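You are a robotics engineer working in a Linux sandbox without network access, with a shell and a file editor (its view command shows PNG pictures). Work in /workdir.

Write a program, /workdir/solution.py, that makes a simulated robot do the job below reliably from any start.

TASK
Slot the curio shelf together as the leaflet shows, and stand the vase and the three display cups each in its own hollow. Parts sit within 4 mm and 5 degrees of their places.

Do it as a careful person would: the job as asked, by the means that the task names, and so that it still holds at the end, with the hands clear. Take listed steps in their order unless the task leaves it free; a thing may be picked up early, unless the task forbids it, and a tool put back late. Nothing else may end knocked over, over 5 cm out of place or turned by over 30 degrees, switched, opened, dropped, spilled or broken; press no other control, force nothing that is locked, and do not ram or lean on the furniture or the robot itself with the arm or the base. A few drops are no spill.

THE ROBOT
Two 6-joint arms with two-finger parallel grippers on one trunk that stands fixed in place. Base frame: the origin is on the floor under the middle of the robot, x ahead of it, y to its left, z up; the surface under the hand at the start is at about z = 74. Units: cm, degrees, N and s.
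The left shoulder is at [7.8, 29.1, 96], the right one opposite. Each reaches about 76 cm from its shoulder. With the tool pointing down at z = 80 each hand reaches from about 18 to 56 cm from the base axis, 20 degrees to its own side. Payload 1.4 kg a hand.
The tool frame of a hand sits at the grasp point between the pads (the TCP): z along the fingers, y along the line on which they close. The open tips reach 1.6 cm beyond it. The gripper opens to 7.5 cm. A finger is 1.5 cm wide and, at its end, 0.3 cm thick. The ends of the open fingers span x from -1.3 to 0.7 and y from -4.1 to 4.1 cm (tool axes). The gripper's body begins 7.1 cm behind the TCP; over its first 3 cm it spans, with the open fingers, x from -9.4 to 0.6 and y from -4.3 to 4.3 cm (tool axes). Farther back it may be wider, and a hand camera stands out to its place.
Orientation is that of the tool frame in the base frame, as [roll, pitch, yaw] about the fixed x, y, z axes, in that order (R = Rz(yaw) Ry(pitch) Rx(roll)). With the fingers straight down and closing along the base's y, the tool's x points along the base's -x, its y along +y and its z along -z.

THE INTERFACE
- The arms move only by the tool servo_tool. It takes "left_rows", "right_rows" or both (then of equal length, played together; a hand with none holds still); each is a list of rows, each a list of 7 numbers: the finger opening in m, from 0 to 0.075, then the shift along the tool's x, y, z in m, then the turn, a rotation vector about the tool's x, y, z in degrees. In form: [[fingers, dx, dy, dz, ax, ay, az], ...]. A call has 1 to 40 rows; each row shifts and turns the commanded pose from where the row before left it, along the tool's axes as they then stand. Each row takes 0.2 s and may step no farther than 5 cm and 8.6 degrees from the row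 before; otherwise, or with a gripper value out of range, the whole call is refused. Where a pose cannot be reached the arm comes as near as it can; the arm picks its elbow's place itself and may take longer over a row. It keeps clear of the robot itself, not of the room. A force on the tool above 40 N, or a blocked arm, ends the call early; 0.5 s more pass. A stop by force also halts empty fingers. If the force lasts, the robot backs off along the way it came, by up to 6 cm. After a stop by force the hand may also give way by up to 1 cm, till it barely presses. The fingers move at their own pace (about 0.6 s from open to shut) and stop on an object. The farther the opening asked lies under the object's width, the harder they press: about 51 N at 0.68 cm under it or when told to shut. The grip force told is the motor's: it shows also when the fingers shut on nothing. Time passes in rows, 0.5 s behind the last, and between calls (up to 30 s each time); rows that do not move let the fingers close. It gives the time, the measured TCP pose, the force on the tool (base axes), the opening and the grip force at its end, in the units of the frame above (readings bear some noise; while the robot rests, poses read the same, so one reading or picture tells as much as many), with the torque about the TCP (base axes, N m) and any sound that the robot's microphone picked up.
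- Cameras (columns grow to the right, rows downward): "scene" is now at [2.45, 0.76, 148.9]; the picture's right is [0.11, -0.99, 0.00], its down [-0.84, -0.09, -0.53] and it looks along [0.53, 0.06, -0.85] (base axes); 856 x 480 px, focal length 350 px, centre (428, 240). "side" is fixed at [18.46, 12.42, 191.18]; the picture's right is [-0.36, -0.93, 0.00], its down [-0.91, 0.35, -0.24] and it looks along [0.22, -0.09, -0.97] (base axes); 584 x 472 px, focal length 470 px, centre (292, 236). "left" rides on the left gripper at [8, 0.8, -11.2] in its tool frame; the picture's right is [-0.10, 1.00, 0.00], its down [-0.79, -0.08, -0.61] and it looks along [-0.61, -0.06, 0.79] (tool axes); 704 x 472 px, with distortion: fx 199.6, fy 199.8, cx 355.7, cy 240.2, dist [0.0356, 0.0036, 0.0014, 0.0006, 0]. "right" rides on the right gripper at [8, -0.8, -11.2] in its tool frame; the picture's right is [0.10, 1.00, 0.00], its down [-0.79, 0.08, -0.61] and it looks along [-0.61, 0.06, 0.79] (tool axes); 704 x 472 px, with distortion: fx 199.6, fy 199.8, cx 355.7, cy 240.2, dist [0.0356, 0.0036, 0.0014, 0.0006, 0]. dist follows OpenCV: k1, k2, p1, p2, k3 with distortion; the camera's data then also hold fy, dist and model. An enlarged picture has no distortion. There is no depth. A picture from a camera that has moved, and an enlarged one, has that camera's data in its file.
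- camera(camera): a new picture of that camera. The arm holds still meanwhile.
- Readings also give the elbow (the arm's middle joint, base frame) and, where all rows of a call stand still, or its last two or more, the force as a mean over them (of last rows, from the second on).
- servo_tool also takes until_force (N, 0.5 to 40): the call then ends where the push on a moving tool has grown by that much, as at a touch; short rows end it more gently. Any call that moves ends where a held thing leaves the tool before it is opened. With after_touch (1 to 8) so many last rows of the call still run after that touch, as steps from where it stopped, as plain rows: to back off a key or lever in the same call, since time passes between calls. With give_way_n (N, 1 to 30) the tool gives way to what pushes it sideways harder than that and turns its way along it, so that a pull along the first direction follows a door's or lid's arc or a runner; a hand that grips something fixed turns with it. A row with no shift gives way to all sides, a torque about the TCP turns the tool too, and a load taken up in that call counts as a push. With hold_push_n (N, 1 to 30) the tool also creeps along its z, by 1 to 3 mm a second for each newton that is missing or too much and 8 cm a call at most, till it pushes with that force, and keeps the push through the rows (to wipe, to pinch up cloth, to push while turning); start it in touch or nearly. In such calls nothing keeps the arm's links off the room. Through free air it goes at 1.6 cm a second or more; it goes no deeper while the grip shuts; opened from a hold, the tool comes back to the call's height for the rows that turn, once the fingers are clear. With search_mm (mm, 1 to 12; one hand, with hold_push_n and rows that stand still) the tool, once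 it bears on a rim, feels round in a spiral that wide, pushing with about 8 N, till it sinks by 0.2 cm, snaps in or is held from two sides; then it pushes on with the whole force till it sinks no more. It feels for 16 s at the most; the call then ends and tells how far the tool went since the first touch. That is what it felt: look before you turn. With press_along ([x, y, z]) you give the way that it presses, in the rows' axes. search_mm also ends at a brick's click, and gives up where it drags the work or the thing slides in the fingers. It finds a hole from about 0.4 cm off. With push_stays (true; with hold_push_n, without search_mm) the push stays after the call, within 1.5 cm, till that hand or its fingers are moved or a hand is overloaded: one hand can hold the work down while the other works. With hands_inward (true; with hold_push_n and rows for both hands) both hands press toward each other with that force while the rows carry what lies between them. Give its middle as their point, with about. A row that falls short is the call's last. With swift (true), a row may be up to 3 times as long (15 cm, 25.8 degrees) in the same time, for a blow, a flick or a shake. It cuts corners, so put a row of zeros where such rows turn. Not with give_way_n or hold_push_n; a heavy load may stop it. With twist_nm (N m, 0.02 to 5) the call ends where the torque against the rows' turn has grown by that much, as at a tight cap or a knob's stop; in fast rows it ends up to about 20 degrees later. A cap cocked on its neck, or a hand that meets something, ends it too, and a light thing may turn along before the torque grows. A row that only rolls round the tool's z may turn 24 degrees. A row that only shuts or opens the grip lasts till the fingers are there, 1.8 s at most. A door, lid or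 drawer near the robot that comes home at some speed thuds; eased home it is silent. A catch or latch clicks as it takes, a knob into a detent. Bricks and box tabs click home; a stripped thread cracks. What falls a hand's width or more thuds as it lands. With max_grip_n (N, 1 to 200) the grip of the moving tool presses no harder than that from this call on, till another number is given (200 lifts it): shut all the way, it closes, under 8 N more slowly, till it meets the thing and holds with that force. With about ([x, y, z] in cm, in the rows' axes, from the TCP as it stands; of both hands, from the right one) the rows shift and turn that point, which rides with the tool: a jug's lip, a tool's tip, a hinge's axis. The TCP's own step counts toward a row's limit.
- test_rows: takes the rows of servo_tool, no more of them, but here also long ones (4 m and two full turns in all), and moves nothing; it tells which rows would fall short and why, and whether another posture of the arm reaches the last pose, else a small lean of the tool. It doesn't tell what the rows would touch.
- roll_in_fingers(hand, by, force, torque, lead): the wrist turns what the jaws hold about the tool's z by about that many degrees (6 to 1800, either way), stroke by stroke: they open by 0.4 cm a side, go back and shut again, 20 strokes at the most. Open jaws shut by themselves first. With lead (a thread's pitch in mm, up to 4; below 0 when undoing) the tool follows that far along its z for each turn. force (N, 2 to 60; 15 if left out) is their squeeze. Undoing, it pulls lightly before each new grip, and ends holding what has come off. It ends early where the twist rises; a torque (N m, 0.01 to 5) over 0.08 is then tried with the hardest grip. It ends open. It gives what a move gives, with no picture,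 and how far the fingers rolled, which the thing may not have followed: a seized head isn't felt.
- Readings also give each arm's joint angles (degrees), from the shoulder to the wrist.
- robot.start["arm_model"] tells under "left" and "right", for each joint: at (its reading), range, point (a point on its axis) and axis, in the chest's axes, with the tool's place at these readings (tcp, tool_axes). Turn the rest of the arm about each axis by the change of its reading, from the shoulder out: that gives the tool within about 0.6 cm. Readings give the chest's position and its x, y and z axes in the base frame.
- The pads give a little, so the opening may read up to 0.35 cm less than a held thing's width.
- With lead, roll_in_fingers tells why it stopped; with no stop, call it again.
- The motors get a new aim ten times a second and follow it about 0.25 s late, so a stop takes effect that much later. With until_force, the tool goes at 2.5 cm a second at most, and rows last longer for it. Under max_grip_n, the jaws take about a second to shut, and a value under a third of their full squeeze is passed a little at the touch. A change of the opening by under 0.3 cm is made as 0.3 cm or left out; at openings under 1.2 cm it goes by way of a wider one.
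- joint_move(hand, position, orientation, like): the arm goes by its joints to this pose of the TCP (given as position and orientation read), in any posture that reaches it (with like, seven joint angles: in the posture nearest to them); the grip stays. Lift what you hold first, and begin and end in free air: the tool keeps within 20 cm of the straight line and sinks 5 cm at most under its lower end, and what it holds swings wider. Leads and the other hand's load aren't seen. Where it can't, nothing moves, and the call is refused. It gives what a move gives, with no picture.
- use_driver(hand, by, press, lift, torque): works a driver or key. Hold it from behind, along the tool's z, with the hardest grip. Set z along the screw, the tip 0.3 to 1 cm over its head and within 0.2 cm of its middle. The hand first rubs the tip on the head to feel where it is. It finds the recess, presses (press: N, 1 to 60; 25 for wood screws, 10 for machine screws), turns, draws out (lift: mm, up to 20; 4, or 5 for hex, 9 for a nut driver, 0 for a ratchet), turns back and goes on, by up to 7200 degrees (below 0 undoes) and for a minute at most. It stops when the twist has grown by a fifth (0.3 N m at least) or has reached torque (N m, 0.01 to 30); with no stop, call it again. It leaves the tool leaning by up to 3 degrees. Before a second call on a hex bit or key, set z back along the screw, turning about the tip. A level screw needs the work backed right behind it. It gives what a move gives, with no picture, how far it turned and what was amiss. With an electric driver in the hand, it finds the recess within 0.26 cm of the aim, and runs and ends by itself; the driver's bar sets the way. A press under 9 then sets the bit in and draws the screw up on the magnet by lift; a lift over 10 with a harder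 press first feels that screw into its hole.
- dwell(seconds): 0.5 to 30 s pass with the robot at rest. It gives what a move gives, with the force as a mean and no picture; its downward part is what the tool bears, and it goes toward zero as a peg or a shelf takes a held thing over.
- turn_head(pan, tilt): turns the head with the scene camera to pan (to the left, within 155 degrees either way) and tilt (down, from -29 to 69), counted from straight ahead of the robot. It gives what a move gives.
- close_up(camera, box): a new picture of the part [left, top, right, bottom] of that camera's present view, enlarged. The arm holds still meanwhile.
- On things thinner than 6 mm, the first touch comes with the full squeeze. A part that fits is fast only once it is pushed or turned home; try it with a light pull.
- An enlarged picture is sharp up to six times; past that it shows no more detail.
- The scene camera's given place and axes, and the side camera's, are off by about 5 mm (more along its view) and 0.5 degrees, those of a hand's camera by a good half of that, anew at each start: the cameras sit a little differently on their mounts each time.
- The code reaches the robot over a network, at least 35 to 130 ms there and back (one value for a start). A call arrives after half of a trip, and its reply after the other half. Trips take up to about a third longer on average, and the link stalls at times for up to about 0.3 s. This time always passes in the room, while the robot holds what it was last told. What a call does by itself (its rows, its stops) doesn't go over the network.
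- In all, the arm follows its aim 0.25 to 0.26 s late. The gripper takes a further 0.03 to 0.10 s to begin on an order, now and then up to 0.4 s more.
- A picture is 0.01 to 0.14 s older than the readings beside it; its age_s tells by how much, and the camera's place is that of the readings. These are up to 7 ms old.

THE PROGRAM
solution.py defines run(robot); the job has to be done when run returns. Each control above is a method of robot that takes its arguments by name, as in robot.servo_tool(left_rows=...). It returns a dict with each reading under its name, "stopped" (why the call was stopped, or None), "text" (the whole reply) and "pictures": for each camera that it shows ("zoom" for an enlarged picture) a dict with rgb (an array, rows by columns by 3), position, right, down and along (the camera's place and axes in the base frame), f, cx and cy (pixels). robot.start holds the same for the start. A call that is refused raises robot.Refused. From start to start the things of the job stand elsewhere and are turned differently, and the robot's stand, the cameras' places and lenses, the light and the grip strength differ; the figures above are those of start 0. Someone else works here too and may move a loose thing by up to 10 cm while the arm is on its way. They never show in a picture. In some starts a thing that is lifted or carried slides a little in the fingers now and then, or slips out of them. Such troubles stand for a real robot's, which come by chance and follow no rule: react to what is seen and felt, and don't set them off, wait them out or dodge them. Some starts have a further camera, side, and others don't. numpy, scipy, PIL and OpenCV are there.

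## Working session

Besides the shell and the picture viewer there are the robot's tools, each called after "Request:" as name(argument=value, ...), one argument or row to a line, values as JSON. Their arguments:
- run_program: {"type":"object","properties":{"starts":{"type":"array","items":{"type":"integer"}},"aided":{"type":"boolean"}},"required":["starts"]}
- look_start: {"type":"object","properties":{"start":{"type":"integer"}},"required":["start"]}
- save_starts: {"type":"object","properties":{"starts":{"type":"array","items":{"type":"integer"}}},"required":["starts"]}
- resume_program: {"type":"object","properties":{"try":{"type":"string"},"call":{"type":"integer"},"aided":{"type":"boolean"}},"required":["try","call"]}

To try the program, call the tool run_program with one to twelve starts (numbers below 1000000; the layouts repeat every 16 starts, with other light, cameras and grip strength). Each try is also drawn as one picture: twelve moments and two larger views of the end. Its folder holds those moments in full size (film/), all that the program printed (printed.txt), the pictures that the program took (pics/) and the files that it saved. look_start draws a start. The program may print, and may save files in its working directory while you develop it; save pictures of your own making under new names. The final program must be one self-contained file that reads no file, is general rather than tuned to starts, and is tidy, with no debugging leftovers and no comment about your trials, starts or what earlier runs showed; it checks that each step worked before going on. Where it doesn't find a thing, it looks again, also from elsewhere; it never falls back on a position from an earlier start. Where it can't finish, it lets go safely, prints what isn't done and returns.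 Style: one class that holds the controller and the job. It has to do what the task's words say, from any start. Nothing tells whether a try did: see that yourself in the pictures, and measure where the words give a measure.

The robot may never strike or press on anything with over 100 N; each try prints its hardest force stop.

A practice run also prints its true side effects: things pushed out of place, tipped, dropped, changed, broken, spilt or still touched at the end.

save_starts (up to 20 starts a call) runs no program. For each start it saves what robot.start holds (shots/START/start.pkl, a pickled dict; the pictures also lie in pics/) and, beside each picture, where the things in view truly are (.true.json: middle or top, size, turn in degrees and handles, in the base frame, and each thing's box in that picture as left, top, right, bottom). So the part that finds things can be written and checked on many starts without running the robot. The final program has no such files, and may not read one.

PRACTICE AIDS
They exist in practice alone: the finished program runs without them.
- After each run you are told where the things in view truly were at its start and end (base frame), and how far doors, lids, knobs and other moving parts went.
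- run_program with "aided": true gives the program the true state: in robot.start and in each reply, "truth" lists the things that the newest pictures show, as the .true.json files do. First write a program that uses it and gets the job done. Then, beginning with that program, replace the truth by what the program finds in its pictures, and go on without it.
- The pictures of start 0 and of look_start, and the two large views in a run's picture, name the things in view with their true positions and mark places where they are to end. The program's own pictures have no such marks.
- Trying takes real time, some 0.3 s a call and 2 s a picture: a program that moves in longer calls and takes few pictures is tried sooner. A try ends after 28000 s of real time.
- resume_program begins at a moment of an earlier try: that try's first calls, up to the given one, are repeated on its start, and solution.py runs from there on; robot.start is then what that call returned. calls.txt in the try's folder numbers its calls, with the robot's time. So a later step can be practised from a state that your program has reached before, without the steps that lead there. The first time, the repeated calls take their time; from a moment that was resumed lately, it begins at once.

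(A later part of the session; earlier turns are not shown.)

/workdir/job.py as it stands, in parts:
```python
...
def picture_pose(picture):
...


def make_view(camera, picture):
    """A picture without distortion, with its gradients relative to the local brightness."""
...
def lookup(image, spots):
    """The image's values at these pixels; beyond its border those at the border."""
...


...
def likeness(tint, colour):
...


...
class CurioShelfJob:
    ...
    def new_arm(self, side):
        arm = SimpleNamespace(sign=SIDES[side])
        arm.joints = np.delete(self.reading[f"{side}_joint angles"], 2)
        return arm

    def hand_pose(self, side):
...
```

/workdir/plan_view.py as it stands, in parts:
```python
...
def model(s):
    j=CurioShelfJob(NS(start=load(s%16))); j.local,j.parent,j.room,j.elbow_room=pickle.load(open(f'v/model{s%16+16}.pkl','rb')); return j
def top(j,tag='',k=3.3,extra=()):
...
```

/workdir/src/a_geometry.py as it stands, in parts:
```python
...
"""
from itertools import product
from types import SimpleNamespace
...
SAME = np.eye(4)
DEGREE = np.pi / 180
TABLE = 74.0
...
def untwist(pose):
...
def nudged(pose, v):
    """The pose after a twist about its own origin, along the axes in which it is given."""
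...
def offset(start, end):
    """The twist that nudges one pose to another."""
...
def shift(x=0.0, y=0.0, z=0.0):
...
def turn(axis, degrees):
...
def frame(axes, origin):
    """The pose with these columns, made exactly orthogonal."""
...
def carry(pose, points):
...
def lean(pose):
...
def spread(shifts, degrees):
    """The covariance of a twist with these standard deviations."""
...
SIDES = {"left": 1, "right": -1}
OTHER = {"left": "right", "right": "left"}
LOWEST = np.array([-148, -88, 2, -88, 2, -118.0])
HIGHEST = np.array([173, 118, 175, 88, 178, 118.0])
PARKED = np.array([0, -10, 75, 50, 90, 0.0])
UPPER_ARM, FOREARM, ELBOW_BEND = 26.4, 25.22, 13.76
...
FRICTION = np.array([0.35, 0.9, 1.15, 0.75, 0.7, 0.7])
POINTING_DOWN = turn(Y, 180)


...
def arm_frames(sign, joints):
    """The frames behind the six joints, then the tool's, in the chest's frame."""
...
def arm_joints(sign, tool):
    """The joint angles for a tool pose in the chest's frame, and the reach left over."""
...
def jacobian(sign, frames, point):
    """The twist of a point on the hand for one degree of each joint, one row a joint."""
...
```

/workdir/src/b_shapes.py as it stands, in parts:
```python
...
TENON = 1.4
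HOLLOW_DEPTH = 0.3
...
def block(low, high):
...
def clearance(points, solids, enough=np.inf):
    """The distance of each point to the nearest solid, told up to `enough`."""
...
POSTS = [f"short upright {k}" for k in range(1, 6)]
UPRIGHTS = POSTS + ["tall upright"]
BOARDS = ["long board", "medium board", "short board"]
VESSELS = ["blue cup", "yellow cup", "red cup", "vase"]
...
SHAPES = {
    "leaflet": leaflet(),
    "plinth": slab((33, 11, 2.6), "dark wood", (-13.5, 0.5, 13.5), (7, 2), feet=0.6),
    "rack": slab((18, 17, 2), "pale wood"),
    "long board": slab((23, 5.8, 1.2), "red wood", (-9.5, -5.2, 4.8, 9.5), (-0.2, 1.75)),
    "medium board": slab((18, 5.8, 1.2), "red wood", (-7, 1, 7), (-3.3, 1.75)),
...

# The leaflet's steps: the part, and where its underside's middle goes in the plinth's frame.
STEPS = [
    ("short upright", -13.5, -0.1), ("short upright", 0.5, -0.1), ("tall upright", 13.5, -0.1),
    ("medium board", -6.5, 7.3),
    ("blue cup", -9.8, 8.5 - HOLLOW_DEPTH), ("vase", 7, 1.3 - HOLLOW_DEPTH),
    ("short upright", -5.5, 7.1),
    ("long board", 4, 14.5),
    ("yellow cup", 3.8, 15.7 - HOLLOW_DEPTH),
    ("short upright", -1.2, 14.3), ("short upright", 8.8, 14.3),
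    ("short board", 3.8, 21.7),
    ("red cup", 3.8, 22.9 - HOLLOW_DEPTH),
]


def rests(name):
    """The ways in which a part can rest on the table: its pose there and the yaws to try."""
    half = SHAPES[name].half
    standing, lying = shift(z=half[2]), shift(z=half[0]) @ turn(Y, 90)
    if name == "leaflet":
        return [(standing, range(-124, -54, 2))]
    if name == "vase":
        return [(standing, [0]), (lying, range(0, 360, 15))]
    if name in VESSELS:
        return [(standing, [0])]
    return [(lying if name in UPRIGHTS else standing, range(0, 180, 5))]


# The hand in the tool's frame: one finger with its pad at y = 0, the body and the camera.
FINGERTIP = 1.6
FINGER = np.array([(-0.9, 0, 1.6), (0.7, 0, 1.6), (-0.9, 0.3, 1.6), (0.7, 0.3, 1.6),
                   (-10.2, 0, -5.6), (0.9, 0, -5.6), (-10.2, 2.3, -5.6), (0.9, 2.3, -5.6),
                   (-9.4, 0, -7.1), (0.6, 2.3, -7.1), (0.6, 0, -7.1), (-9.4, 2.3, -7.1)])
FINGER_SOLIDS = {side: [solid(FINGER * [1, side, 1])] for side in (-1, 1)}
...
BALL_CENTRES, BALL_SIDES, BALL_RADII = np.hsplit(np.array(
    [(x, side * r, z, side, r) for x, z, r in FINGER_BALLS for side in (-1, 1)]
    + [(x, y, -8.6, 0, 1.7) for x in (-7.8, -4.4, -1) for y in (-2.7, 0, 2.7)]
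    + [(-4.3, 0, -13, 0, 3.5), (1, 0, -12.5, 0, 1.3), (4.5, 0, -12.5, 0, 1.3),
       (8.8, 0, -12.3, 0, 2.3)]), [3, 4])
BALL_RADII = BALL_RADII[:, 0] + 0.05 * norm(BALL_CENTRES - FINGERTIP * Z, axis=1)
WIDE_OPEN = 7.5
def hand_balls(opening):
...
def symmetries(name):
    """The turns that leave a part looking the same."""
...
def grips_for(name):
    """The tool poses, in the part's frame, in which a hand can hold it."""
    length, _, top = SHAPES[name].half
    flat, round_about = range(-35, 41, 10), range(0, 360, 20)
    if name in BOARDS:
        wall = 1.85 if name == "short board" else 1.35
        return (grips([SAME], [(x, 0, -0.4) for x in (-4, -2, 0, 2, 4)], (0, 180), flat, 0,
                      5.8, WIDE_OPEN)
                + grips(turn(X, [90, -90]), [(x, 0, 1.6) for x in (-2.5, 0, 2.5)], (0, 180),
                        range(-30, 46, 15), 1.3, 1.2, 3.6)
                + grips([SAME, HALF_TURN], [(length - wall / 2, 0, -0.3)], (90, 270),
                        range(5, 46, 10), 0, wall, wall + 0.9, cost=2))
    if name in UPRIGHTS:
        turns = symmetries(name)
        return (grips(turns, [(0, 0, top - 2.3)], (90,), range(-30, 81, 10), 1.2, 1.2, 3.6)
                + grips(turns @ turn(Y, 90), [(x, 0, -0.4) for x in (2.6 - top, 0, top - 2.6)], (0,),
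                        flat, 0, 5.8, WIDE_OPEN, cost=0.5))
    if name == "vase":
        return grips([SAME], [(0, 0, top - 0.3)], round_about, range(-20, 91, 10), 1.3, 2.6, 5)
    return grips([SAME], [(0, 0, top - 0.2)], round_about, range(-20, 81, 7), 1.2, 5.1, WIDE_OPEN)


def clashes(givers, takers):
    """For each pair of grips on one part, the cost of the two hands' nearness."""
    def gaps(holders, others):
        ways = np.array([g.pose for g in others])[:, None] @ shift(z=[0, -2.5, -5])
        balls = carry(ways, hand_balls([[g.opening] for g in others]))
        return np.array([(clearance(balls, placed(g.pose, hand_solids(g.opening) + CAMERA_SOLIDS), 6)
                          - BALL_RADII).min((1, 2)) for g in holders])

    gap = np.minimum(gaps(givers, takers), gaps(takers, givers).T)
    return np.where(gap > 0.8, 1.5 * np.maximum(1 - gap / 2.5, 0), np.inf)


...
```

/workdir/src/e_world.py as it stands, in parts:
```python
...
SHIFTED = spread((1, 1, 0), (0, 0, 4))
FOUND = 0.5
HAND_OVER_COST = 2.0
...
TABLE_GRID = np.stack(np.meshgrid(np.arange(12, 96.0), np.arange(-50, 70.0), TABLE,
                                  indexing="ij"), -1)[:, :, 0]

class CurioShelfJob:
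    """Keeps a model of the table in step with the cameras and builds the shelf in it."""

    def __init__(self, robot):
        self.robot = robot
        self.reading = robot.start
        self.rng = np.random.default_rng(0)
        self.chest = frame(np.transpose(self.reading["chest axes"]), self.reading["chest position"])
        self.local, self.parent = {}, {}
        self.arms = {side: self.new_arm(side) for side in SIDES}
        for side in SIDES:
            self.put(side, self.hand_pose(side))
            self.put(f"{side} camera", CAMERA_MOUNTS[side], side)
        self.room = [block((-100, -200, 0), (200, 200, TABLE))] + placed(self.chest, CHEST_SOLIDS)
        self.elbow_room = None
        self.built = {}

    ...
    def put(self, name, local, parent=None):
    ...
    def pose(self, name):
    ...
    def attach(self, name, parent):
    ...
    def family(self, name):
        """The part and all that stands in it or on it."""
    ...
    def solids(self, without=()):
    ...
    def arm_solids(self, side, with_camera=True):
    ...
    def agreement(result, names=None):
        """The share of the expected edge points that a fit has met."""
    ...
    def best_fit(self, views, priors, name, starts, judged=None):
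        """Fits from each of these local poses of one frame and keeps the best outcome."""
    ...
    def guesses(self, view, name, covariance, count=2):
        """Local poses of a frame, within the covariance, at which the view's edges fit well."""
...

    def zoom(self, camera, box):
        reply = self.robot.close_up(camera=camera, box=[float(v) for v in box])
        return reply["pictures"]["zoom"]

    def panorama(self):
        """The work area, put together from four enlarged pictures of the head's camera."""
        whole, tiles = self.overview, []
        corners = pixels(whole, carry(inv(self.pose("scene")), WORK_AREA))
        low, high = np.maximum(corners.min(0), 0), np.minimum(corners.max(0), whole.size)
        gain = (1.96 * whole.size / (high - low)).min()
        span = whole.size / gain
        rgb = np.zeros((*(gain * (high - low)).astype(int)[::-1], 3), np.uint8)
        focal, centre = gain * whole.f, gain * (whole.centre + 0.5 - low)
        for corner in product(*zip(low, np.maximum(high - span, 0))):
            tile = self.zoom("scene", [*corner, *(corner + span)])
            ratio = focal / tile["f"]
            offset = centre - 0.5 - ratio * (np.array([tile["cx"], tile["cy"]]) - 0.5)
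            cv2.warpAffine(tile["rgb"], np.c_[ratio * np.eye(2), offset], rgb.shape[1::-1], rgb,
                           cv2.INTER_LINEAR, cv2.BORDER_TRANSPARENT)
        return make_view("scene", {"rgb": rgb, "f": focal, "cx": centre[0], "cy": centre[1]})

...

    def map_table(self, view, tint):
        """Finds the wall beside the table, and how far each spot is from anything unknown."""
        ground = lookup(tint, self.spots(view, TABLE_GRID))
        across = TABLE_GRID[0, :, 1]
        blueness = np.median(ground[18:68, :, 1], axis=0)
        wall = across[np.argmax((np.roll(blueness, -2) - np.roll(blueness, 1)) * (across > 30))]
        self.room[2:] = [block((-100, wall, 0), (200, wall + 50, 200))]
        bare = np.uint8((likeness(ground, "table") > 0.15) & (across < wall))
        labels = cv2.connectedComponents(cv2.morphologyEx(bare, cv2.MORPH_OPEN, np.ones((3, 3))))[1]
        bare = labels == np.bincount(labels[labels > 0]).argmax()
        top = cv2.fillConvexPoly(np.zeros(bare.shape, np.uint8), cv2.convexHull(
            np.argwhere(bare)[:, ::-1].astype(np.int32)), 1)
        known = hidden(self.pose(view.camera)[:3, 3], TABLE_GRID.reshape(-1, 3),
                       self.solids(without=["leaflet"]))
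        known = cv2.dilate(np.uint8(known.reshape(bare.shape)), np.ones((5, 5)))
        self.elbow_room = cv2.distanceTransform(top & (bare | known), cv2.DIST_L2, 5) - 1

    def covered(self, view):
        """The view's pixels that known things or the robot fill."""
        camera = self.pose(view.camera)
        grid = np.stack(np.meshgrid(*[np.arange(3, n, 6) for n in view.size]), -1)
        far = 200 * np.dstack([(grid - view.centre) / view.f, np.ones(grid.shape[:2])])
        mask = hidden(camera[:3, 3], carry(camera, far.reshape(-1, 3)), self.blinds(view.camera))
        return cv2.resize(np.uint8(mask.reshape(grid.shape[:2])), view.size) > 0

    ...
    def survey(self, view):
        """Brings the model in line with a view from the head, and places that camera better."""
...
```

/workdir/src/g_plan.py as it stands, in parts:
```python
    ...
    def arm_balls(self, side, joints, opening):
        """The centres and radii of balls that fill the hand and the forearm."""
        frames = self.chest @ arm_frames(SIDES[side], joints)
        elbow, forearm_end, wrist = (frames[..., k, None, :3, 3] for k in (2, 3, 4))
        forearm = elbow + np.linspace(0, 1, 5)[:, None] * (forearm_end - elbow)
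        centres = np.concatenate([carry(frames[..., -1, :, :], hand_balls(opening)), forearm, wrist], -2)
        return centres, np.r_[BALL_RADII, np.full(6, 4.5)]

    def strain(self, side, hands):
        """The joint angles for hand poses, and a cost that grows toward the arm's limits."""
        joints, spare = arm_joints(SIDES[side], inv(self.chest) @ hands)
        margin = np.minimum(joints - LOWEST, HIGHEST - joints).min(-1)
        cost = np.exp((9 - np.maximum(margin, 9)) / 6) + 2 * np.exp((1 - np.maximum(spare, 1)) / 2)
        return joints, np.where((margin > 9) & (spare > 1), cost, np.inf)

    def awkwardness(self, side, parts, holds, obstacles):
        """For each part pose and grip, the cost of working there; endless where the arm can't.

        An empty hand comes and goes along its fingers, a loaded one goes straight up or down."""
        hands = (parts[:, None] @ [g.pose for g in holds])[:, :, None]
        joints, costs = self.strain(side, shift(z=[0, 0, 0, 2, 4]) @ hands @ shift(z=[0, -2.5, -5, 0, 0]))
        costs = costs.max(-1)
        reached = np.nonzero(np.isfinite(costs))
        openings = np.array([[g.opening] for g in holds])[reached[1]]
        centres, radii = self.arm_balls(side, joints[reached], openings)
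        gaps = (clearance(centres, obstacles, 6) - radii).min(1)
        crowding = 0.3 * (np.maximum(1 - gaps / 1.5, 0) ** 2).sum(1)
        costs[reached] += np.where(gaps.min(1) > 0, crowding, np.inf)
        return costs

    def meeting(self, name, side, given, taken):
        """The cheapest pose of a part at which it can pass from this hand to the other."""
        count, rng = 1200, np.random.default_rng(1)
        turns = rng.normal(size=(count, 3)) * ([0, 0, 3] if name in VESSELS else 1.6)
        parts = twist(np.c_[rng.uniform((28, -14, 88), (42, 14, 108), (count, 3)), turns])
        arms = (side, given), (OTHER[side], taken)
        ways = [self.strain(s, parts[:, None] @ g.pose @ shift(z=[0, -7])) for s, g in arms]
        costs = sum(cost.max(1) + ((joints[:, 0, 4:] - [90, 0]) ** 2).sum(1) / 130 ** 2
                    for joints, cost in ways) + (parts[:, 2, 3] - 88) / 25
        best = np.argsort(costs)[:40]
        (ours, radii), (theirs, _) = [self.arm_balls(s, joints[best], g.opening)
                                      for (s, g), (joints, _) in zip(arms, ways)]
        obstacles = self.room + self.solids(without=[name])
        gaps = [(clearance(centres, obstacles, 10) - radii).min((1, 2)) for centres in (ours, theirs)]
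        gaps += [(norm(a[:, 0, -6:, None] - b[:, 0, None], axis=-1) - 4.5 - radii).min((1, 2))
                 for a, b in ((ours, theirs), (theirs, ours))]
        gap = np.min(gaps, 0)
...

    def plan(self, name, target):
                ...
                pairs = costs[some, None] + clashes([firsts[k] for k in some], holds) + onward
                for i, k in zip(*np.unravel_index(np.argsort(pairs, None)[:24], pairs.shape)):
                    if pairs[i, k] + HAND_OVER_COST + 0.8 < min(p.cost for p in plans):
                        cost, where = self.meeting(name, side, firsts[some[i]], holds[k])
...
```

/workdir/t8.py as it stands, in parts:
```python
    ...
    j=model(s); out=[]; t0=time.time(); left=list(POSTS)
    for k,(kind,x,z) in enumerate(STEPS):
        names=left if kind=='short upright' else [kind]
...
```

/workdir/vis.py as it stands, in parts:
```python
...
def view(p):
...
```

View /workdir/v/a.png

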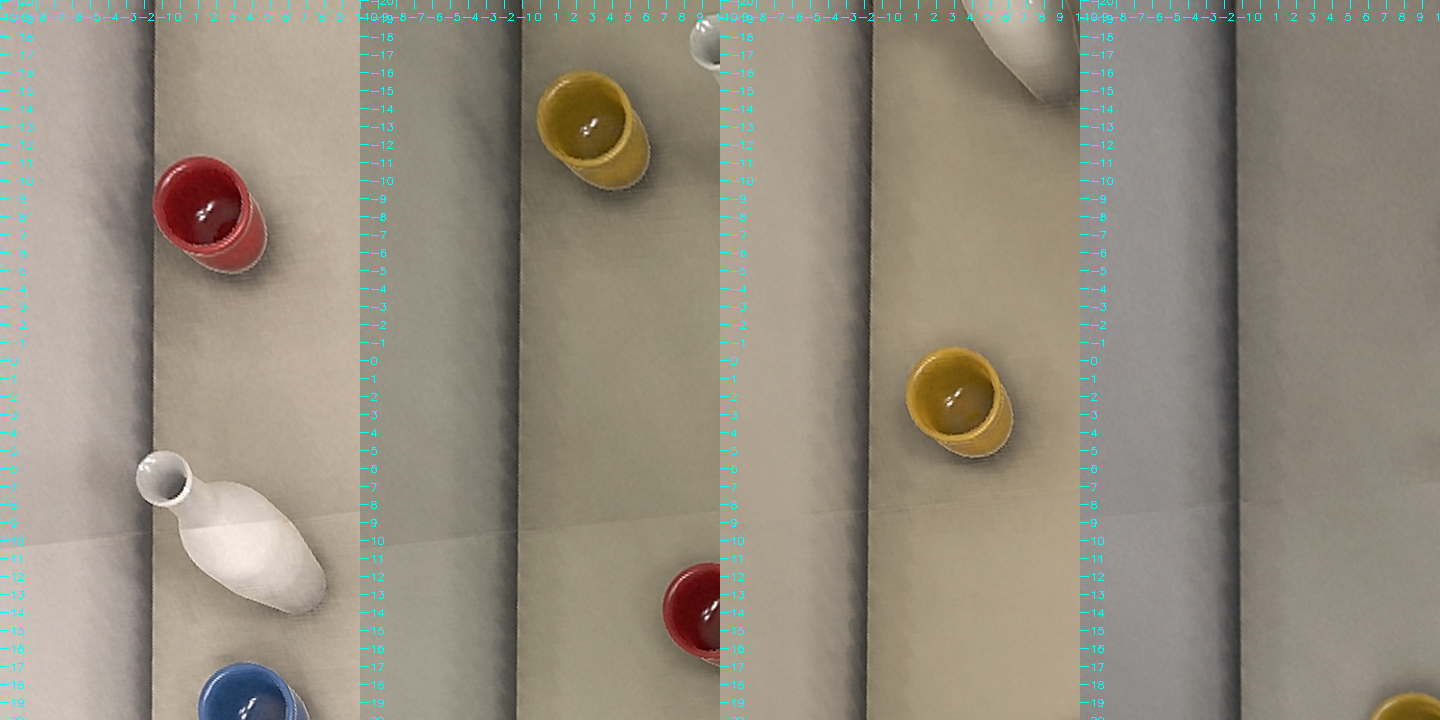

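```bash
cd /workdir; python - <<'E'
p='/workdir/src/b_shapes.py'; s=open(p).read()
s=s.replace("(8.8, 0, -12.3, 0, 2.3)]), [3, 4])\nBALL_RADII = BALL_RADII[:, 0] + 0.05 * norm(BALL_CENTRES - FINGERTIP * Z, axis=1)",
"""(8.8, -0.7, -12.3, 0, 1.5), (8.8, 0.7, -12.3, 0, 1.5)]), [3, 4])
ARM_RADII = np.r_[BALL_RADII[:, 0], np.full(6, 4.2)]
ARM_MARGINS = np.r_[0.5 + 0.13 * norm(BALL_CENTRES - FINGERTIP * Z, axis=1), np.full(6, 3)]""")
s=s.replace("- BALL_RADII).min((1, 2))","- BALL_RADII.T).min((1, 2))").replace("gap > 0.8, 1.5 * np.maximum(1 - gap / 2.5, 0)","gap > 0.9, 2 * np.maximum(1 - gap / 3, 0)")
s=s.replace("range(-20, 91, 10), 1.3, 2.6, 5)","range(-20, 81, 10), 0.9, 2.6, 5)").replace("range(-20, 81, 7), 1.2, 5.1, WIDE_OPEN)","range(-20, 79, 7), 1.2, 5.1, 7)")
s=s.replace("0, 5.8, WIDE_OPEN, cost=0.5))","0, 5.8, WIDE_OPEN, cost=1))")
a=s.index("STEPS = ["); b=s.index("def rests")
s=s[:a].replace("# The leaflet's steps: the part, and where its underside's middle goes in the plinth's frame.","# The leaflet's steps: the part, where its underside's middle goes in the plinth's frame,\n# and the steps on which it rests.")+'''STEPS = [
    ("short upright", -13.5, -0.1, ()), ("short upright", 0.5, -0.1, ()),
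    ("tall upright", 13.5, -0.1, ()),
    ("medium board", -6.5, 7.3, (0, 1)),
    ("blue cup", -9.8, 8.5 - HOLLOW_DEPTH, (3,)), ("vase", 7, 1.3 - HOLLOW_DEPTH, ()),
    ("short upright", -5.5, 7.1, (3,)),
    ("long board", 4, 14.5, (2, 6)),
    ("yellow cup", 3.8, 15.7 - HOLLOW_DEPTH, (7,)),
    ("short upright", -1.2, 14.3, (7,)), ("short upright", 8.8, 14.3, (7,)),
    ("short board", 3.8, 21.7, (9, 10)),
    ("red cup", 3.8, 22.9 - HOLLOW_DEPTH, (11,)),
]


def parts_for(step):
    return POSTS if STEPS[step][0] == "short upright" else [STEPS[step][0]]


def seat(step):
    """The pose of a step's part in the plinth's frame."""
    return shift(STEPS[step][1], 0, STEPS[step][2] + SHAPES[parts_for(step)[0]].half[2])


def feet(name):
    """The points of a part that have to meet their slots, tenons or hollow."""
    length, _, half = SHAPES[name].half
    aside = X * (length - 2) if name in BOARDS else Y * 1.6 * (name in UPRIGHTS)
    return np.array([aside, -aside]) - half * Z


'''+s[b:]
open(p,'w').write(s)

p='/workdir/src/e_world.py'; s=open(p).read()
a=s.index("    def map_table"); b=s.index("    def covered")
s=s[:a]+'''    def map_table(self, view, tint):
        """Finds the wall at the table's left edge, and the spots where the top is bare."""
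        across = np.arange(30, 70, 0.25)
        strip = np.stack(np.broadcast_arrays(np.arange(30, 80.0)[:, None], across, TABLE), -1)
        lightness = np.median(lookup(tint, self.spots(view, strip))[..., 2], axis=0)
        wall = across[np.argmax(lightness[:-4] - lightness[4:]) + 2] + 0.5
        self.room[2:] = [block((-100, wall, 0), (200, wall + 50, 200))]
        bare = likeness(lookup(tint, self.spots(view, TABLE_GRID)), "table") > 0.15
        self.bare = np.uint8(bare & (TABLE_GRID[..., 1] < wall))

'''+s[b:]
s=s.replace("self.elbow_room = None","self.bare = None")
a=s.index("    def zoom"); b=s.index("    def panorama")
s=s[:a]+'''    def zoom(self, camera, box):
        reply = self.robot.close_up(camera=camera, box=[float(v) for v in box])
        return reply["pictures"]["zoom"]

    def picture(self, camera, points, most):
        """A new view from a camera, enlarged up to `most` times around these points."""
        lens = self.lenses[camera]
        spots = np.clip(self.spots(lens, points), 0, lens.size)
        low, high = spots.min(0), spots.max(0)
        span = lens.size * np.clip(1.25 * ((high - low) / lens.size).max(), 1 / most, 1)
        corner = np.clip((low + high - span) / 2, 0, lens.size - span)
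        return make_view(lens.camera, self.zoom(camera, [*corner, *(corner + span)]))

'''+s[b:]
s=s.replace('whole, tiles = self.overview, []','whole = self.lenses["scene"]')
s=s.replace('''        self.arms = {side: self.new_arm(side) for side in SIDES}
        for side in SIDES:
            self.put(side, self.hand_pose(side))
''','''        self.lenses = {side: make_view(f"{side} camera", robot.start["pictures"][side])
                       for side in SIDES}
        self.arms = {side: self.new_arm(side) for side in SIDES}
        for side in SIDES:
            self.update_hand(side)
''')
s=s.replace('''class CurioShelfJob:''','''class Trouble(Exception):
    """A step didn't go as planned."""


class CurioShelfJob:''')
s=s.replace('''FOUND = 0.5''','''STILL = spread((0.05, 0.05, 0), (0, 0, 0.1))
LYING = spread((0.25, 0.25, 0), (0, 0, 0.8))
SEATED = spread((0.05, 0.05, 0.03), 0.4)
UNSEATED = spread(0.4, 3)
HELD = spread((0.2, 0.15, 0.2), (0.7, 1.5, 0.7))
SLID = spread((0.8, 0.15, 0.8), (1.5, 8, 1.5))
HEAD_PLAY = spread(0.15, 0.12)
HAND_PLAY = spread(0.2, 0.4)
# What lies between the readings and the true hand: the joints' offsets, their sag under
# load, the arm's place on the chest, and a twist that holds near the present pose only.
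BIAS_DOUBT = block_diag(np.diag(np.square([0.7, 1.2, 1.5, 2.5, 2, 2, 0, 0.01, 0.015, 0.04, 0.04, 0,
                                           0.6, 0.6, 0.6])), HAND_PLAY)
FOUND = 0.5''')
open(p,'w').write(s)

p='/workdir/src/a_geometry.py'; s=open(p).read()
s=s.replace('''from itertools import product''','''from itertools import pairwise, product''')
s=s.replace('''POINTING_DOWN = turn(Y, 180)
''','''RUN_UP = np.array([1.0, 1.0, 2.0, 2.0, 2.0, 2.0])
HAND_CENTRE = np.array([-4, 0, -12.0])
''')
s=s.rstrip('\n')+'''


def paced(sign, corners, speed):
    """Joint angles, one set a row, that ease along a line with these corners."""
    dense = np.vstack([np.linspace(a, b, 8, endpoint=False) for a, b in pairwise(corners)]
                      + [corners[-1]])
    tools = arm_frames(sign, dense)[:, -1]
    steps = offset(tools[:-1], tools[1:])
    effort = np.max([norm(steps[:, :3], axis=1), norm(steps[:, 3:], axis=1) / (1.9 * DEGREE),
                     np.abs(np.diff(dense, axis=0)).max(1) / 2.5], 0)
    effort = np.r_[0, np.cumsum(effort + 1e-9)]
    rows = np.arange(1, int(effort[-1] / speed) + 5)
    pace = np.minimum(np.minimum(rows / 2, rows[::-1] / 4), 1)
    return np.stack([np.interp(np.cumsum(pace) / pace.sum() * effort[-1], effort, angles)
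                     for angles in dense.T], 1)


'''
open(p,'w').write(s)

p='/workdir/src/g_plan.py'; s=open(p).read()
s=s.replace('''"""The centres and radii of balls''','''"""The centres of balls''').replace('''        centres = np.concatenate([carry(frames[..., -1, :, :], hand_balls(opening)), forearm, wrist], -2)
        return centres, np.r_[BALL_RADII, np.full(6, 4.5)]''','''        return np.concatenate([carry(frames[..., -1, :, :], hand_balls(opening)), forearm, wrist], -2)''')
s=s.replace('''2 * np.exp((1 - np.maximum(spare, 1)) / 2)
        return joints, np.where((margin > 9) & (spare > 1), cost, np.inf)''','''3 * np.exp(-np.maximum(spare, 0) / 2)
        return joints, np.where((margin > 9) & (spare > 0.2), cost, np.inf)''')
s=s.replace('''        centres, radii = self.arm_balls(side, joints[reached], openings)
        gaps = (clearance(centres, obstacles, 6) - radii).min(1)
        crowding = 0.3 * (np.maximum(1 - gaps / 1.5, 0) ** 2).sum(1)
        costs[reached] += np.where(gaps.min(1) > 0, crowding, np.inf)''','''        gaps = clearance(self.arm_balls(side, joints[reached], openings), obstacles, 7.5) - ARM_RADII
        crowding = (np.maximum(1 - gaps.min(1) / ARM_MARGINS, 0) ** 2).sum(1)
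        costs[reached] += np.where((gaps / ARM_MARGINS).min((1, 2)) > 0.15, crowding, np.inf)''')
s=s.replace('''(ours, radii), (theirs, _) = [self.arm_balls(s, joints[best], g.opening)
                                      for (s, g), (joints, _) in zip(arms, ways)]''','''ours, theirs = [self.arm_balls(s, joints[best], g.opening)
                        for (s, g), (joints, _) in zip(arms, ways)]''')
s=s.replace("10) - radii).min","10) - ARM_RADII).min").replace("- 4.5 - radii).min","- ARM_RADII[-1] - ARM_RADII).min")
s=s.replace("np.argsort(pairs, None)[:24]","np.argsort(pairs, None)[:150]").replace("HAND_OVER_COST + 0.8 <","HAND_OVER_COST + 1.5 <")
open(p,'w').write(s)
E
cat > src/f_arms.py <<'E'

    # ------------------------------------------------------------------ the arms

    def new_arm(self, side):
        """An arm's state: its readings, the readings aimed at and the angles commanded for that."""
        joints = np.delete(self.reading[f"{side}_joint angles"], 2)
        return SimpleNamespace(sign=SIDES[side], joints=joints, aim=joints, command=joints,
                               way=np.zeros(6), opening=WIDE_OPEN, grip=None, parked=False,
                               bias=np.zeros(len(BIAS_DOUBT)), doubt=BIAS_DOUBT.copy())

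    def hand_model(self, side, joints, bias):
        """Where the hand truly is at these readings."""
        frames = arm_frames(SIDES[side], joints)
        centre = carry(frames[..., -1, :, :], HAND_CENTRE[None])[..., 0, :]
        load = jacobian(SIDES[side], frames, centre)[..., 2] / DEGREE
        tool = arm_frames(SIDES[side], joints + bias[..., :6] + bias[..., 6:12] * load)[..., -1, :, :]
        trim = np.broadcast_to(bias[..., 15:], tool.shape[:-2] + (6,))
        return nudged(shift(*bias[..., 12:15].T) @ self.chest @ tool, trim)

    def update_hand(self, side):
        self.put(side, self.hand_model(side, self.arms[side].joints, self.arms[side].bias))

    def hand_doubt(self, side):
        """The covariance of the hand's pose, and how that pose hangs on the arm's biases."""
        arm, step = self.arms[side], 1e-4
        varied = self.hand_model(side, arm.joints, arm.bias + step * np.eye(len(arm.bias)))
        slopes = offset(self.hand_model(side, arm.joints, arm.bias), varied).T / step
        return slopes @ arm.doubt @ slopes.T, slopes

    def learn_hand(self, side, covariance):
        """Takes the hand's pose, as just fitted to pictures, into the arm's biases."""
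        arm, (expected, slopes) = self.arms[side], self.hand_doubt(side)
        gain = arm.doubt @ slopes.T @ inv(expected)
        arm.bias += gain @ offset(self.hand_model(side, arm.joints, arm.bias), self.pose(side))
        arm.bias[15:] += offset(self.hand_model(side, arm.joints, arm.bias), self.pose(side))
        arm.doubt -= gain @ (expected - covariance) @ gain.T
        arm.doubt[15:, 15:] += HAND_PLAY / 6

    def joints_for(self, side, hands):
        """The readings at which the hand is truly at these poses."""
        def solve(poses):
            return arm_joints(SIDES[side], inv(self.chest) @ poses)[0]

        joints = wanted = solve(hands)
        for _ in range(4):
            joints = joints + wanted - solve(self.hand_model(side, joints, self.arms[side].bias))
            joints[..., 2] = np.maximum(joints[..., 2], ELBOW_BEND + 8)
        return np.clip(joints, LOWEST + 2, HIGHEST - 2)

    def note(self, reply):
        self.reading = reply
        for side, arm in self.arms.items():
            arm.joints = np.delete(reply[f"{side}_joint angles"], 2)
            self.update_hand(side)

    def play(self, side, aims, rest=3, free=True, **options):
        """Leads an arm through these readings, commanding ahead of them by the joints' friction.

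        After a move through free air, what the readings lag is allowed for from then on."""
        arm = self.arms[side]
        commands, arm.parked = [arm.command], False
        for aim in aims:
            way = np.clip(arm.way + (aim - arm.aim) / 0.1, -1, 1)
            command = commands[-1] + aim - arm.aim + FRICTION * (way - arm.way)
            step = untwist(inv(arm_frames(arm.sign, commands[-1])[-1]) @ arm_frames(arm.sign, command)[-1])
            parts = 1 + int(max(norm(step[:3]) / 4.5, norm(step[3:]) / (8 * DEGREE)))
            commands += list(np.linspace(commands[-1], command, parts + 1)[1:])
            arm.aim, arm.way, arm.command = aim, way, command
        tools = arm_frames(arm.sign, np.array(commands + commands[-1:] * rest))[:, -1]
        steps = untwist(inv(tools[:-1]) @ tools[1:]).round(9)
        rows = np.c_[np.full(len(steps), arm.opening / 100), steps[:, :3] / 100, steps[:, 3:] / DEGREE]
        for end in range((len(rows) - 1) % 40 + 1, len(rows) + 1, 40):
            self.note(self.robot.servo_tool(**{f"{side}_rows": rows[max(end - 40, 0):end].tolist()},
                                            **options))
            if self.reading["stopped"] or "out of reach" in self.reading["text"]:
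                arm.aim, arm.command, arm.way = arm.joints, arm.joints, np.zeros(6)
                raise Trouble(f"the {side} arm stopped: {self.reading['stopped'] or 'out of reach'}")
        if free:
            arm.aim = arm.joints

    def set_fingers(self, side, opening, **options):
        self.arms[side].opening = opening
        self.play(side, [], rest=2, free=False, **options)

    def glide(self, side, hand, speed=0.7, free=True):
        """Moves the hand in a straight line from where it is aimed."""
        arm = self.arms[side]
        start = self.hand_model(side, arm.aim, arm.bias)
        line = self.joints_for(side, nudged(start, np.linspace(0, 1, 5)[:, None] * offset(start, hand)))
        self.play(side, paced(arm.sign, line + arm.aim - line[0], speed), free=free)

    def glide_by(self, side, way, speed=0.7, free=True):
        self.glide(side, shift(*way) @ self.hand_model(side, self.arms[side].aim, self.arms[side].bias),
                   speed, free)

    def move(self, side, hand, way):
        """Brings the hand to rest at a pose, heading this way.

        Every joint comes in from the same side each time, so that a second approach takes
        out what friction left of the first."""
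        arm = self.arms[side]
        far = np.abs(self.joints_for(side, hand) - arm.aim).max() > 12
        if far:
            arm.bias[15:] = arm.doubt[15:] = arm.doubt[:, 15:] = 0
            arm.doubt[15:, 15:] = HAND_PLAY
        goal, before = self.joints_for(side, shift(*np.outer(way, [0, -2.5])) @ hand)
        back = before - goal
        sides = np.where(np.abs(back) > RUN_UP / 3, np.sign(back), [1, -1, -1, 1, -1, 1])
        before = goal + sides * np.maximum(np.abs(back), RUN_UP)
        corners = self.path(side, before) if far else [arm.aim, before]
        run_in = 1 - np.linspace(1, 0, 9)[:, None] ** 2
        self.play(side, np.vstack([paced(arm.sign, corners, 2.8), before + run_in * (goal - before)]))

    def park(self, side):
        """Lifts an arm out of the way and out of the head's view."""
        arm = self.arms[side]
        if not arm.parked:
            self.play(side, paced(arm.sign, self.path(side, PARKED), 3), rest=2)
            arm.parked = True
E
cat >> src/g_plan.py <<'E'

    def path(self, side, goal):
        """Corners, in joint angles, of a short way to the goal that keeps well clear of things."""
        arm, load = self.arms[side], self.family(side)
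        obstacles = self.room + self.solids(without=load) + self.arm_solids(OTHER[side])
        cargo = np.vstack([np.empty((0, 3))] + [carry(self.local[n], SHAPES[n].cloud) for n in load])

        def corners(joints):
            raised = joints + np.outer([0, 0.12, 0.25, 0.5, 1], (PARKED - joints) * [0, 1, 1, 1, 0, 0])
            tool = self.chest @ arm_frames(arm.sign, joints)[-1]
            shifts = np.array([(0, 0, 6), (0, 0, 13), (0, 0, 22), (-8, 0, 3), (-15, 0, 7),
                               (0, 9 * arm.sign, 5), -10 * tool[:3, 2]])
            moved, costs = self.strain(side, shift(*shifts.T) @ tool)
            return np.vstack([raised, moved[np.isfinite(costs)]])

        def cost(starts, ends):
            joints = np.linspace(starts, ends, 20, axis=-2)
            tools = self.hand_model(side, joints, arm.bias)
            balls = self.arm_balls(side, joints + arm.bias[:6], self.reading[f"{side}_width"])
            gaps = np.minimum((clearance(balls, obstacles, 9) - ARM_RADII).min(-1),
                              clearance(carry(tools, cargo), obstacles, 5).min(-1, initial=5))
            length = norm((ends - starts) * [1, 1, 0.7, 0.5, 0.4, 0.3], axis=-1)
            return length * (1 + (np.maximum(4.5 - gaps, 0) ** 4).mean(-1) / 3) + 500 * (gaps < 0).sum(-1)

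        firsts, lasts = corners(arm.aim), corners(goal)
        total = (cost(*np.broadcast_arrays(arm.aim, firsts))[:, None] + cost(*np.broadcast_arrays(lasts, goal))
                 + cost(*np.broadcast_arrays(firsts[:, None], lasts)))
        first, last = np.unravel_index(total.argmin(), total.shape)
        return [arm.aim, firsts[first], lasts[last], goal]
E
cat > src/h_job.py <<'E'

    # ------------------------------------------------------------------ looking

    def look_around(self):
        """Surveys the table from the head, with both arms out of the way."""
        for side in SIDES:
            self.park(side)
        if "scene" not in self.local:
            self.note(self.robot.turn_head(pan=0, tilt=57))
            picture = self.robot.camera(camera="scene")["pictures"]["scene"]
            self.lenses["scene"] = make_view("scene", picture)
            self.put("scene", picture_pose(picture))
            self.scene_doubt = spread((0.5, 0.5, 1), 0.5)
        self.survey(self.panorama())

    def prior(self, name):
        """How far a part may be from where the model has it, if nothing has happened to it."""
        if self.parent[name] in SIDES:
            return HELD
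        return SEATED if self.parent[name] else STILL if name == "plinth" else LYING

    def look(self, side, name, doubt, step=None):
        """Fits the hand, a part and all else in sight to new pictures; for a step of the
        leaflet also to one from the head. Gives each part's agreement with them."""
        points = carry(self.pose(name), SHAPES[name].cloud)
        if step is not None:
            below = [self.built[k] for k in STEPS[step][3]]
            points = np.vstack([points, carry(self.target(step), SHAPES[name].cloud)]
                               + [carry(self.pose(n), SHAPES[n].cloud) for n in below])
        margin = np.vstack([np.eye(3), -np.eye(3)])[:, None]
        views = [self.picture(side, (points + 3 * margin).reshape(-1, 3), 2)]
        if step is not None:
            views.append(self.picture("scene", (points + 3 * margin).reshape(-1, 3), 5))
        return self.observe(views, side, name, doubt)

    def observe(self, views, side, name, doubt):
        hands = {s: self.hand_doubt(s)[0] for s in SIDES if s == side or s == self.parent[name]}
        for step, part in self.built.items():
            self.local[part] = seat(step)
        priors = {**hands, **{n: self.prior(n) for n in self.parts() if n != "leaflet"},
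                  "scene": HEAD_PLAY, name: doubt}
        result = self.best_fit(views, priors, side,
                               [self.local[side]] + self.guesses(views[0], side, 2 * hands[side]))
        if self.agreement(result, [name]) < 0.7:
            wider = SLID if self.parent[name] in SIDES else 4 * doubt
            starts = [self.local[name]] + [s for view in views for s in self.guesses(view, name, wider)]
            result = self.best_fit(views, priors, name, starts)
        for s in hands:
            self.learn_hand(s, result.covariance[s])
        return result

    # ------------------------------------------------------------------ handling

    def take(self, side, name, grip):
        """Closes the hand on a part, where it lies or where the other hand holds it."""
        arm = self.arms[side]
        arm.opening = grip.opening
        for _ in range(5):
            hand = self.pose(name) @ grip.pose
            stand_off = 4.5 + max(0, 3 * np.sqrt(self.hand_doubt(side)[0][:3, :3].trace()) - 2)
            self.move(side, hand @ shift(z=-stand_off), hand[:3, 2])
            result = self.look(side, name, self.prior(name))
            if self.agreement(result, [name]) < FOUND:
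                raise Trouble(f"the {name} isn't where it was")
            miss = offset(SAME, inv(self.pose(name) @ grip.pose) @ self.pose(side))
            if stand_off < 6 and norm(miss[:2]) < 0.25 and norm(miss[3:]) < 1.2 * DEGREE:
                break
        self.glide_by(side, -miss[2] * self.pose(side)[:3, 2])
        self.look(side, name, self.prior(name))
        self.set_fingers(side, 0, max_grip_n=20 if name in VESSELS else 200)
        if abs(self.reading[f"{side}_width"] - grip.width) > 0.7:
            raise Trouble(f"the {side} hand has no hold of the {name}")
        self.attach(name, side)
        arm.grip = grip

    def let_go(self, side):
        """Opens the hand and draws it back along its fingers."""
        self.set_fingers(side, self.arms[side].grip.opening)
        self.glide_by(side, -5 * self.pose(side)[:3, 2], speed=0.9)

    def pick(self, side, name, grip):
        self.park(OTHER[side])
        self.take(side, name, grip)
        self.glide_by(side, 4 * Z)
        self.look(side, name, HELD)

    def hand_over(self, name, plan):
        giver, taker = plan.side, OTHER[plan.side]
        hand = plan.meeting @ inv(self.local[name])
        self.move(giver, hand, hand[:3, 2])
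        self.take(taker, name, plan.next_grip)
        self.let_go(giver)
        self.park(giver)
        self.look(taker, name, HELD)

    def target(self, step):
        """Where a step's part has to go, given how the parts under it stand."""
        kind, x, z, below = STEPS[step]
        shifts = [np.zeros(3)] * (not below)
        for k in below:
            contact = np.array([STEPS[k][1] if kind in BOARDS else x, 0, z + 0.7])
            shifts.append(carry(self.local[self.built[k]] @ inv(seat(k)), contact)[0] - contact)
        return self.pose("plinth") @ shift(*np.mean(shifts, 0)) @ seat(step)

    def miss(self, name, step):
        """How far a part's feet are beside their places, how high above them, and its lean."""
        relative = inv(self.target(step)) @ self.pose(name)
        gaps = carry(relative, feet(name)) - feet(name)
        return norm(gaps[:, :2], axis=1).max(), gaps[:, 2], lean(relative)

    def place(self, side, name, step):
        """Lines the held part up over its place, lowers it in and lets go."""
        arm, entry = self.arms[side], HOLLOW_DEPTH if name in VESSELS else TENON
        held = SimpleNamespace(**{**vars(arm.grip), "pose": inv(self.local[name])})
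        costs = self.awkwardness(side, self.target(step) @ symmetries(name), [held],
                                 self.room + self.solids(without=[name]))
        self.local[name] = self.local[name] @ inv(symmetries(name)[costs.argmin()])
        for attempt in range(8):
            height = entry + (0.6 if attempt else 2.5)
            self.move(side, shift(z=height) @ self.target(step) @ inv(self.local[name]), -Z)
            self.look(side, name, HELD, step)
            aside, above, leaning = self.miss(name, step)
            if not attempt or aside > 0.1 + 0.015 * attempt or leaning > 1.2:
                continue
            self.glide_by(side, -(above.mean() + 0.2) * Z, speed=0.4, free=False)
            self.look(side, name, HELD, step)
            aside, above, leaning = self.miss(name, step)
            if aside < 0.35 and above.max() < max(0.5 * entry, 0.2):
                break
            self.glide_by(side, 3 * Z)
        else:
            raise Trouble(f"the {name} doesn't go into its place")
        self.attach(name, "plinth")
        self.let_go(side)
        self.look(side, name, UNSEATED, step)
        aside, above, leaning = self.miss(name, step)
        if aside > 0.33 or np.abs(above).max() > 0.3 or leaning > 3.5:
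            raise Trouble(f"the {name} doesn't sit right")
        self.built[step] = name

    def do_step(self, step):
        names = [n for n in parts_for(step) if n in self.local and n not in self.built.values()]
        plans = {name: self.plan(name, self.target(step)) for name in names}
        name = min(plans, key=lambda n: plans[n].cost)
        plan = plans[name]
        if not np.isfinite(plan.cost):
            raise Trouble(f"no way to bring the {name} to its place")
        self.pick(plan.side, name, plan.grip)
        plan = self.plan(name, self.target(step))
        while plan.next_grip:
            self.hand_over(name, plan)
            plan = self.plan(name, self.target(step))
        self.place(plan.side, name, step)

    def run(self):
        self.look_around()
        for step in range(len(STEPS)):
            self.do_step(step)
        for side in SIDES:
            self.park(side)


def run(robot):
    CurioShelfJob(robot).run()
E
sed -i 's/j.elbow_room/j.bare/g' ts.py plan_view.py; sed -i 's/60+(j.bare>0)\*80+j.bare\*6/60+j.bare*120/' plan_view.py
sed -i 's/for k,(kind,x,z) in/for k,(kind,x,z,_) in/' t8.py
(python ts.py 16 17 18 19 20 21 22 23 | cut -c1-70; python t8.py 0 1 2 3 4 5 6 7) > /tmp/o1 2>&1 & (python ts.py 24 25 26 27 28 29 30 31 | cut -c1-70; python t8.py 8 9 10 11 12 13 14 15) > /tmp/o2 2>&1; wait; cat /tmp/o1 /tmp/o2
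```

```text
Traceback (most recent call last):
  File "/workdir/ts.py", line 11, in <module>
    t0=time.time(); j,v=surveyed(s); t0=time.time()-t0; tr=truth(s-16)
                        ~~~~~~~~^^^
  File "/workdir/ts.py", line 6, in surveyed
    j=CurioShelfJob(NS(start=st)); j.put('scene',picture_pose(p)); j.scene_doubt=spread((.5,.5,1),.5)
  File "/workdir/job.py", line 681, in __init__
    self.update_hand(side)
    ~~~~~~~~~~~~~~~~^^^^^^
  File "/workdir/job.py", line 998, in update_hand
    self.put(side, self.hand_model(side, self.arms[side].joints, self.arms[side].bias))
                   ~~~~~~~~~~~~~~~^^^^^^^^^^^^^^^^^^^^^^^^^^^^^^^^^^^^^^^^^^^^^^^^^^^^
  File "/workdir/job.py", line 995, in hand_model
    return nudged(shift(*bias[..., 12:15].T) @ self.chest @ tool, trim)
  File "/workdir/job.py", line 48, in nudged
    moved = twist(v)
  File "/workdir/job.py", line 35, in twist
    turns = Rotation.from_rotvec(v[..., 3:].reshape(-1, 3)).as_matrix()
            ~~~~~~~~~~~~~~~~~~~~^^^^^^^^^^^^^^^^^^^^^^^^^^^
  File "scipy/spatial/transform/_rotation.pyx", line 1291, in scipy.spatial.transform._rotation.Rotation.from_rotvec
ValueError: buffer source array is read-only
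Traceback (most recent call last):
  File "/workdir/t8.py", line 7, in <module>
    j=model(s); out=[]; t0=time.time(); left=list(POSTS)
  File "/workdir/plan_view.py", line 5, in model
    j=CurioShelfJob(NS(start=load(s%16))); j.local,j.parent,j.room,j.bare=pickle.load(open(f'v/model{s%16+16}.pkl','rb')); return j
  File "/workdir/job.py", line 681, in __init__
    self.update_hand(side)
    ~~~~~~~~~~~~~~~~^^^^^^
  File "/workdir/job.py", line 998, in update_hand
    self.put(side, self.hand_model(side, self.arms[side].joints, self.arms[side].bias))
                   ~~~~~~~~~~~~~~~^^^^^^^^^^^^^^^^^^^^^^^^^^^^^^^^^^^^^^^^^^^^^^^^^^^^
  File "/workdir/job.py", line 995, in hand_model
    return nudged(shift(*bias[..., 12:15].T) @ self.chest @ tool, trim)
  File "/workdir/job.py", line 48, in nudged
    moved = twist(v)
  File "/workdir/job.py", line 35, in twist
    turns = Rotation.from_rotvec(v[..., 3:].reshape(-1, 3)).as_matrix()
            ~~~~~~~~~~~~~~~~~~~~^^^^^^^^^^^^^^^^^^^^^^^^^^^
  File "scipy/spatial/transform/_rotation.pyx", line 1291, in scipy.spatial.transform._rotation.Rotation.from_rotvec
ValueError: buffer source array is read-only
Traceback (most recent call last):
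  File "/workdir/ts.py", line 11, in <module>
    t0=time.time(); j,v=surveyed(s); t0=time.time()-t0; tr=truth(s-16)
                        ~~~~~~~~^^^
  File "/workdir/ts.py", line 6, in surveyed
    j=CurioShelfJob(NS(start=st)); j.put('scene',picture_pose(p)); j.scene_doubt=spread((.5,.5,1),.5)
  File "/workdir/job.py", line 681, in __init__
    self.update_hand(side)
    ~~~~~~~~~~~~~~~~^^^^^^
  File "/workdir/job.py", line 998, in update_hand
    self.put(side, self.hand_model(side, self.arms[side].joints, self.arms[side].bias))
                   ~~~~~~~~~~~~~~~^^^^^^^^^^^^^^^^^^^^^^^^^^^^^^^^^^^^^^^^^^^^^^^^^^^^
  File "/workdir/job.py", line 995, in hand_model
    return nudged(shift(*bias[..., 12:15].T) @ self.chest @ tool, trim)
  File "/workdir/job.py", line 48, in nudged
    moved = twist(v)
  File "/workdir/job.py", line 35, in twist
    turns = Rotation.from_rotvec(v[..., 3:].reshape(-1, 3)).as_matrix()
            ~~~~~~~~~~~~~~~~~~~~^^^^^^^^^^^^^^^^^^^^^^^^^^^
  File "scipy/spatial/transform/_rotation.pyx", line 1291, in scipy.spatial.transform._rotation.Rotation.from_rotvec
ValueError: buffer source array is read-only
Traceback (most recent call last):
  File "/workdir/t8.py", line 7, in <module>
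    j=model(s); out=[]; t0=time.time(); left=list(POSTS)
  File "/workdir/plan_view.py", line 5, in model
    j=CurioShelfJob(NS(start=load(s%16))); j.local,j.parent,j.room,j.bare=pickle.load(open(f'v/model{s%16+16}.pkl','rb')); return j
  File "/workdir/job.py", line 681, in __init__
    self.update_hand(side)
    ~~~~~~~~~~~~~~~~^^^^^^
  File "/workdir/job.py", line 998, in update_hand
    self.put(side, self.hand_model(side, self.arms[side].joints, self.arms[side].bias))
                   ~~~~~~~~~~~~~~~^^^^^^^^^^^^^^^^^^^^^^^^^^^^^^^^^^^^^^^^^^^^^^^^^^^^
  File "/workdir/job.py", line 995, in hand_model
    return nudged(shift(*bias[..., 12:15].T) @ self.chest @ tool, trim)
  File "/workdir/job.py", line 48, in nudged
    moved = twist(v)
  File "/workdir/job.py", line 35, in twist
    turns = Rotation.from_rotvec(v[..., 3:].reshape(-1, 3)).as_matrix()
            ~~~~~~~~~~~~~~~~~~~~^^^^^^^^^^^^^^^^^^^^^^^^^^^
  File "scipy/spatial/transform/_rotation.pyx", line 1291, in scipy.spatial.transform._rotation.Rotation.from_rotvec
ValueError: buffer source array is read-only
```

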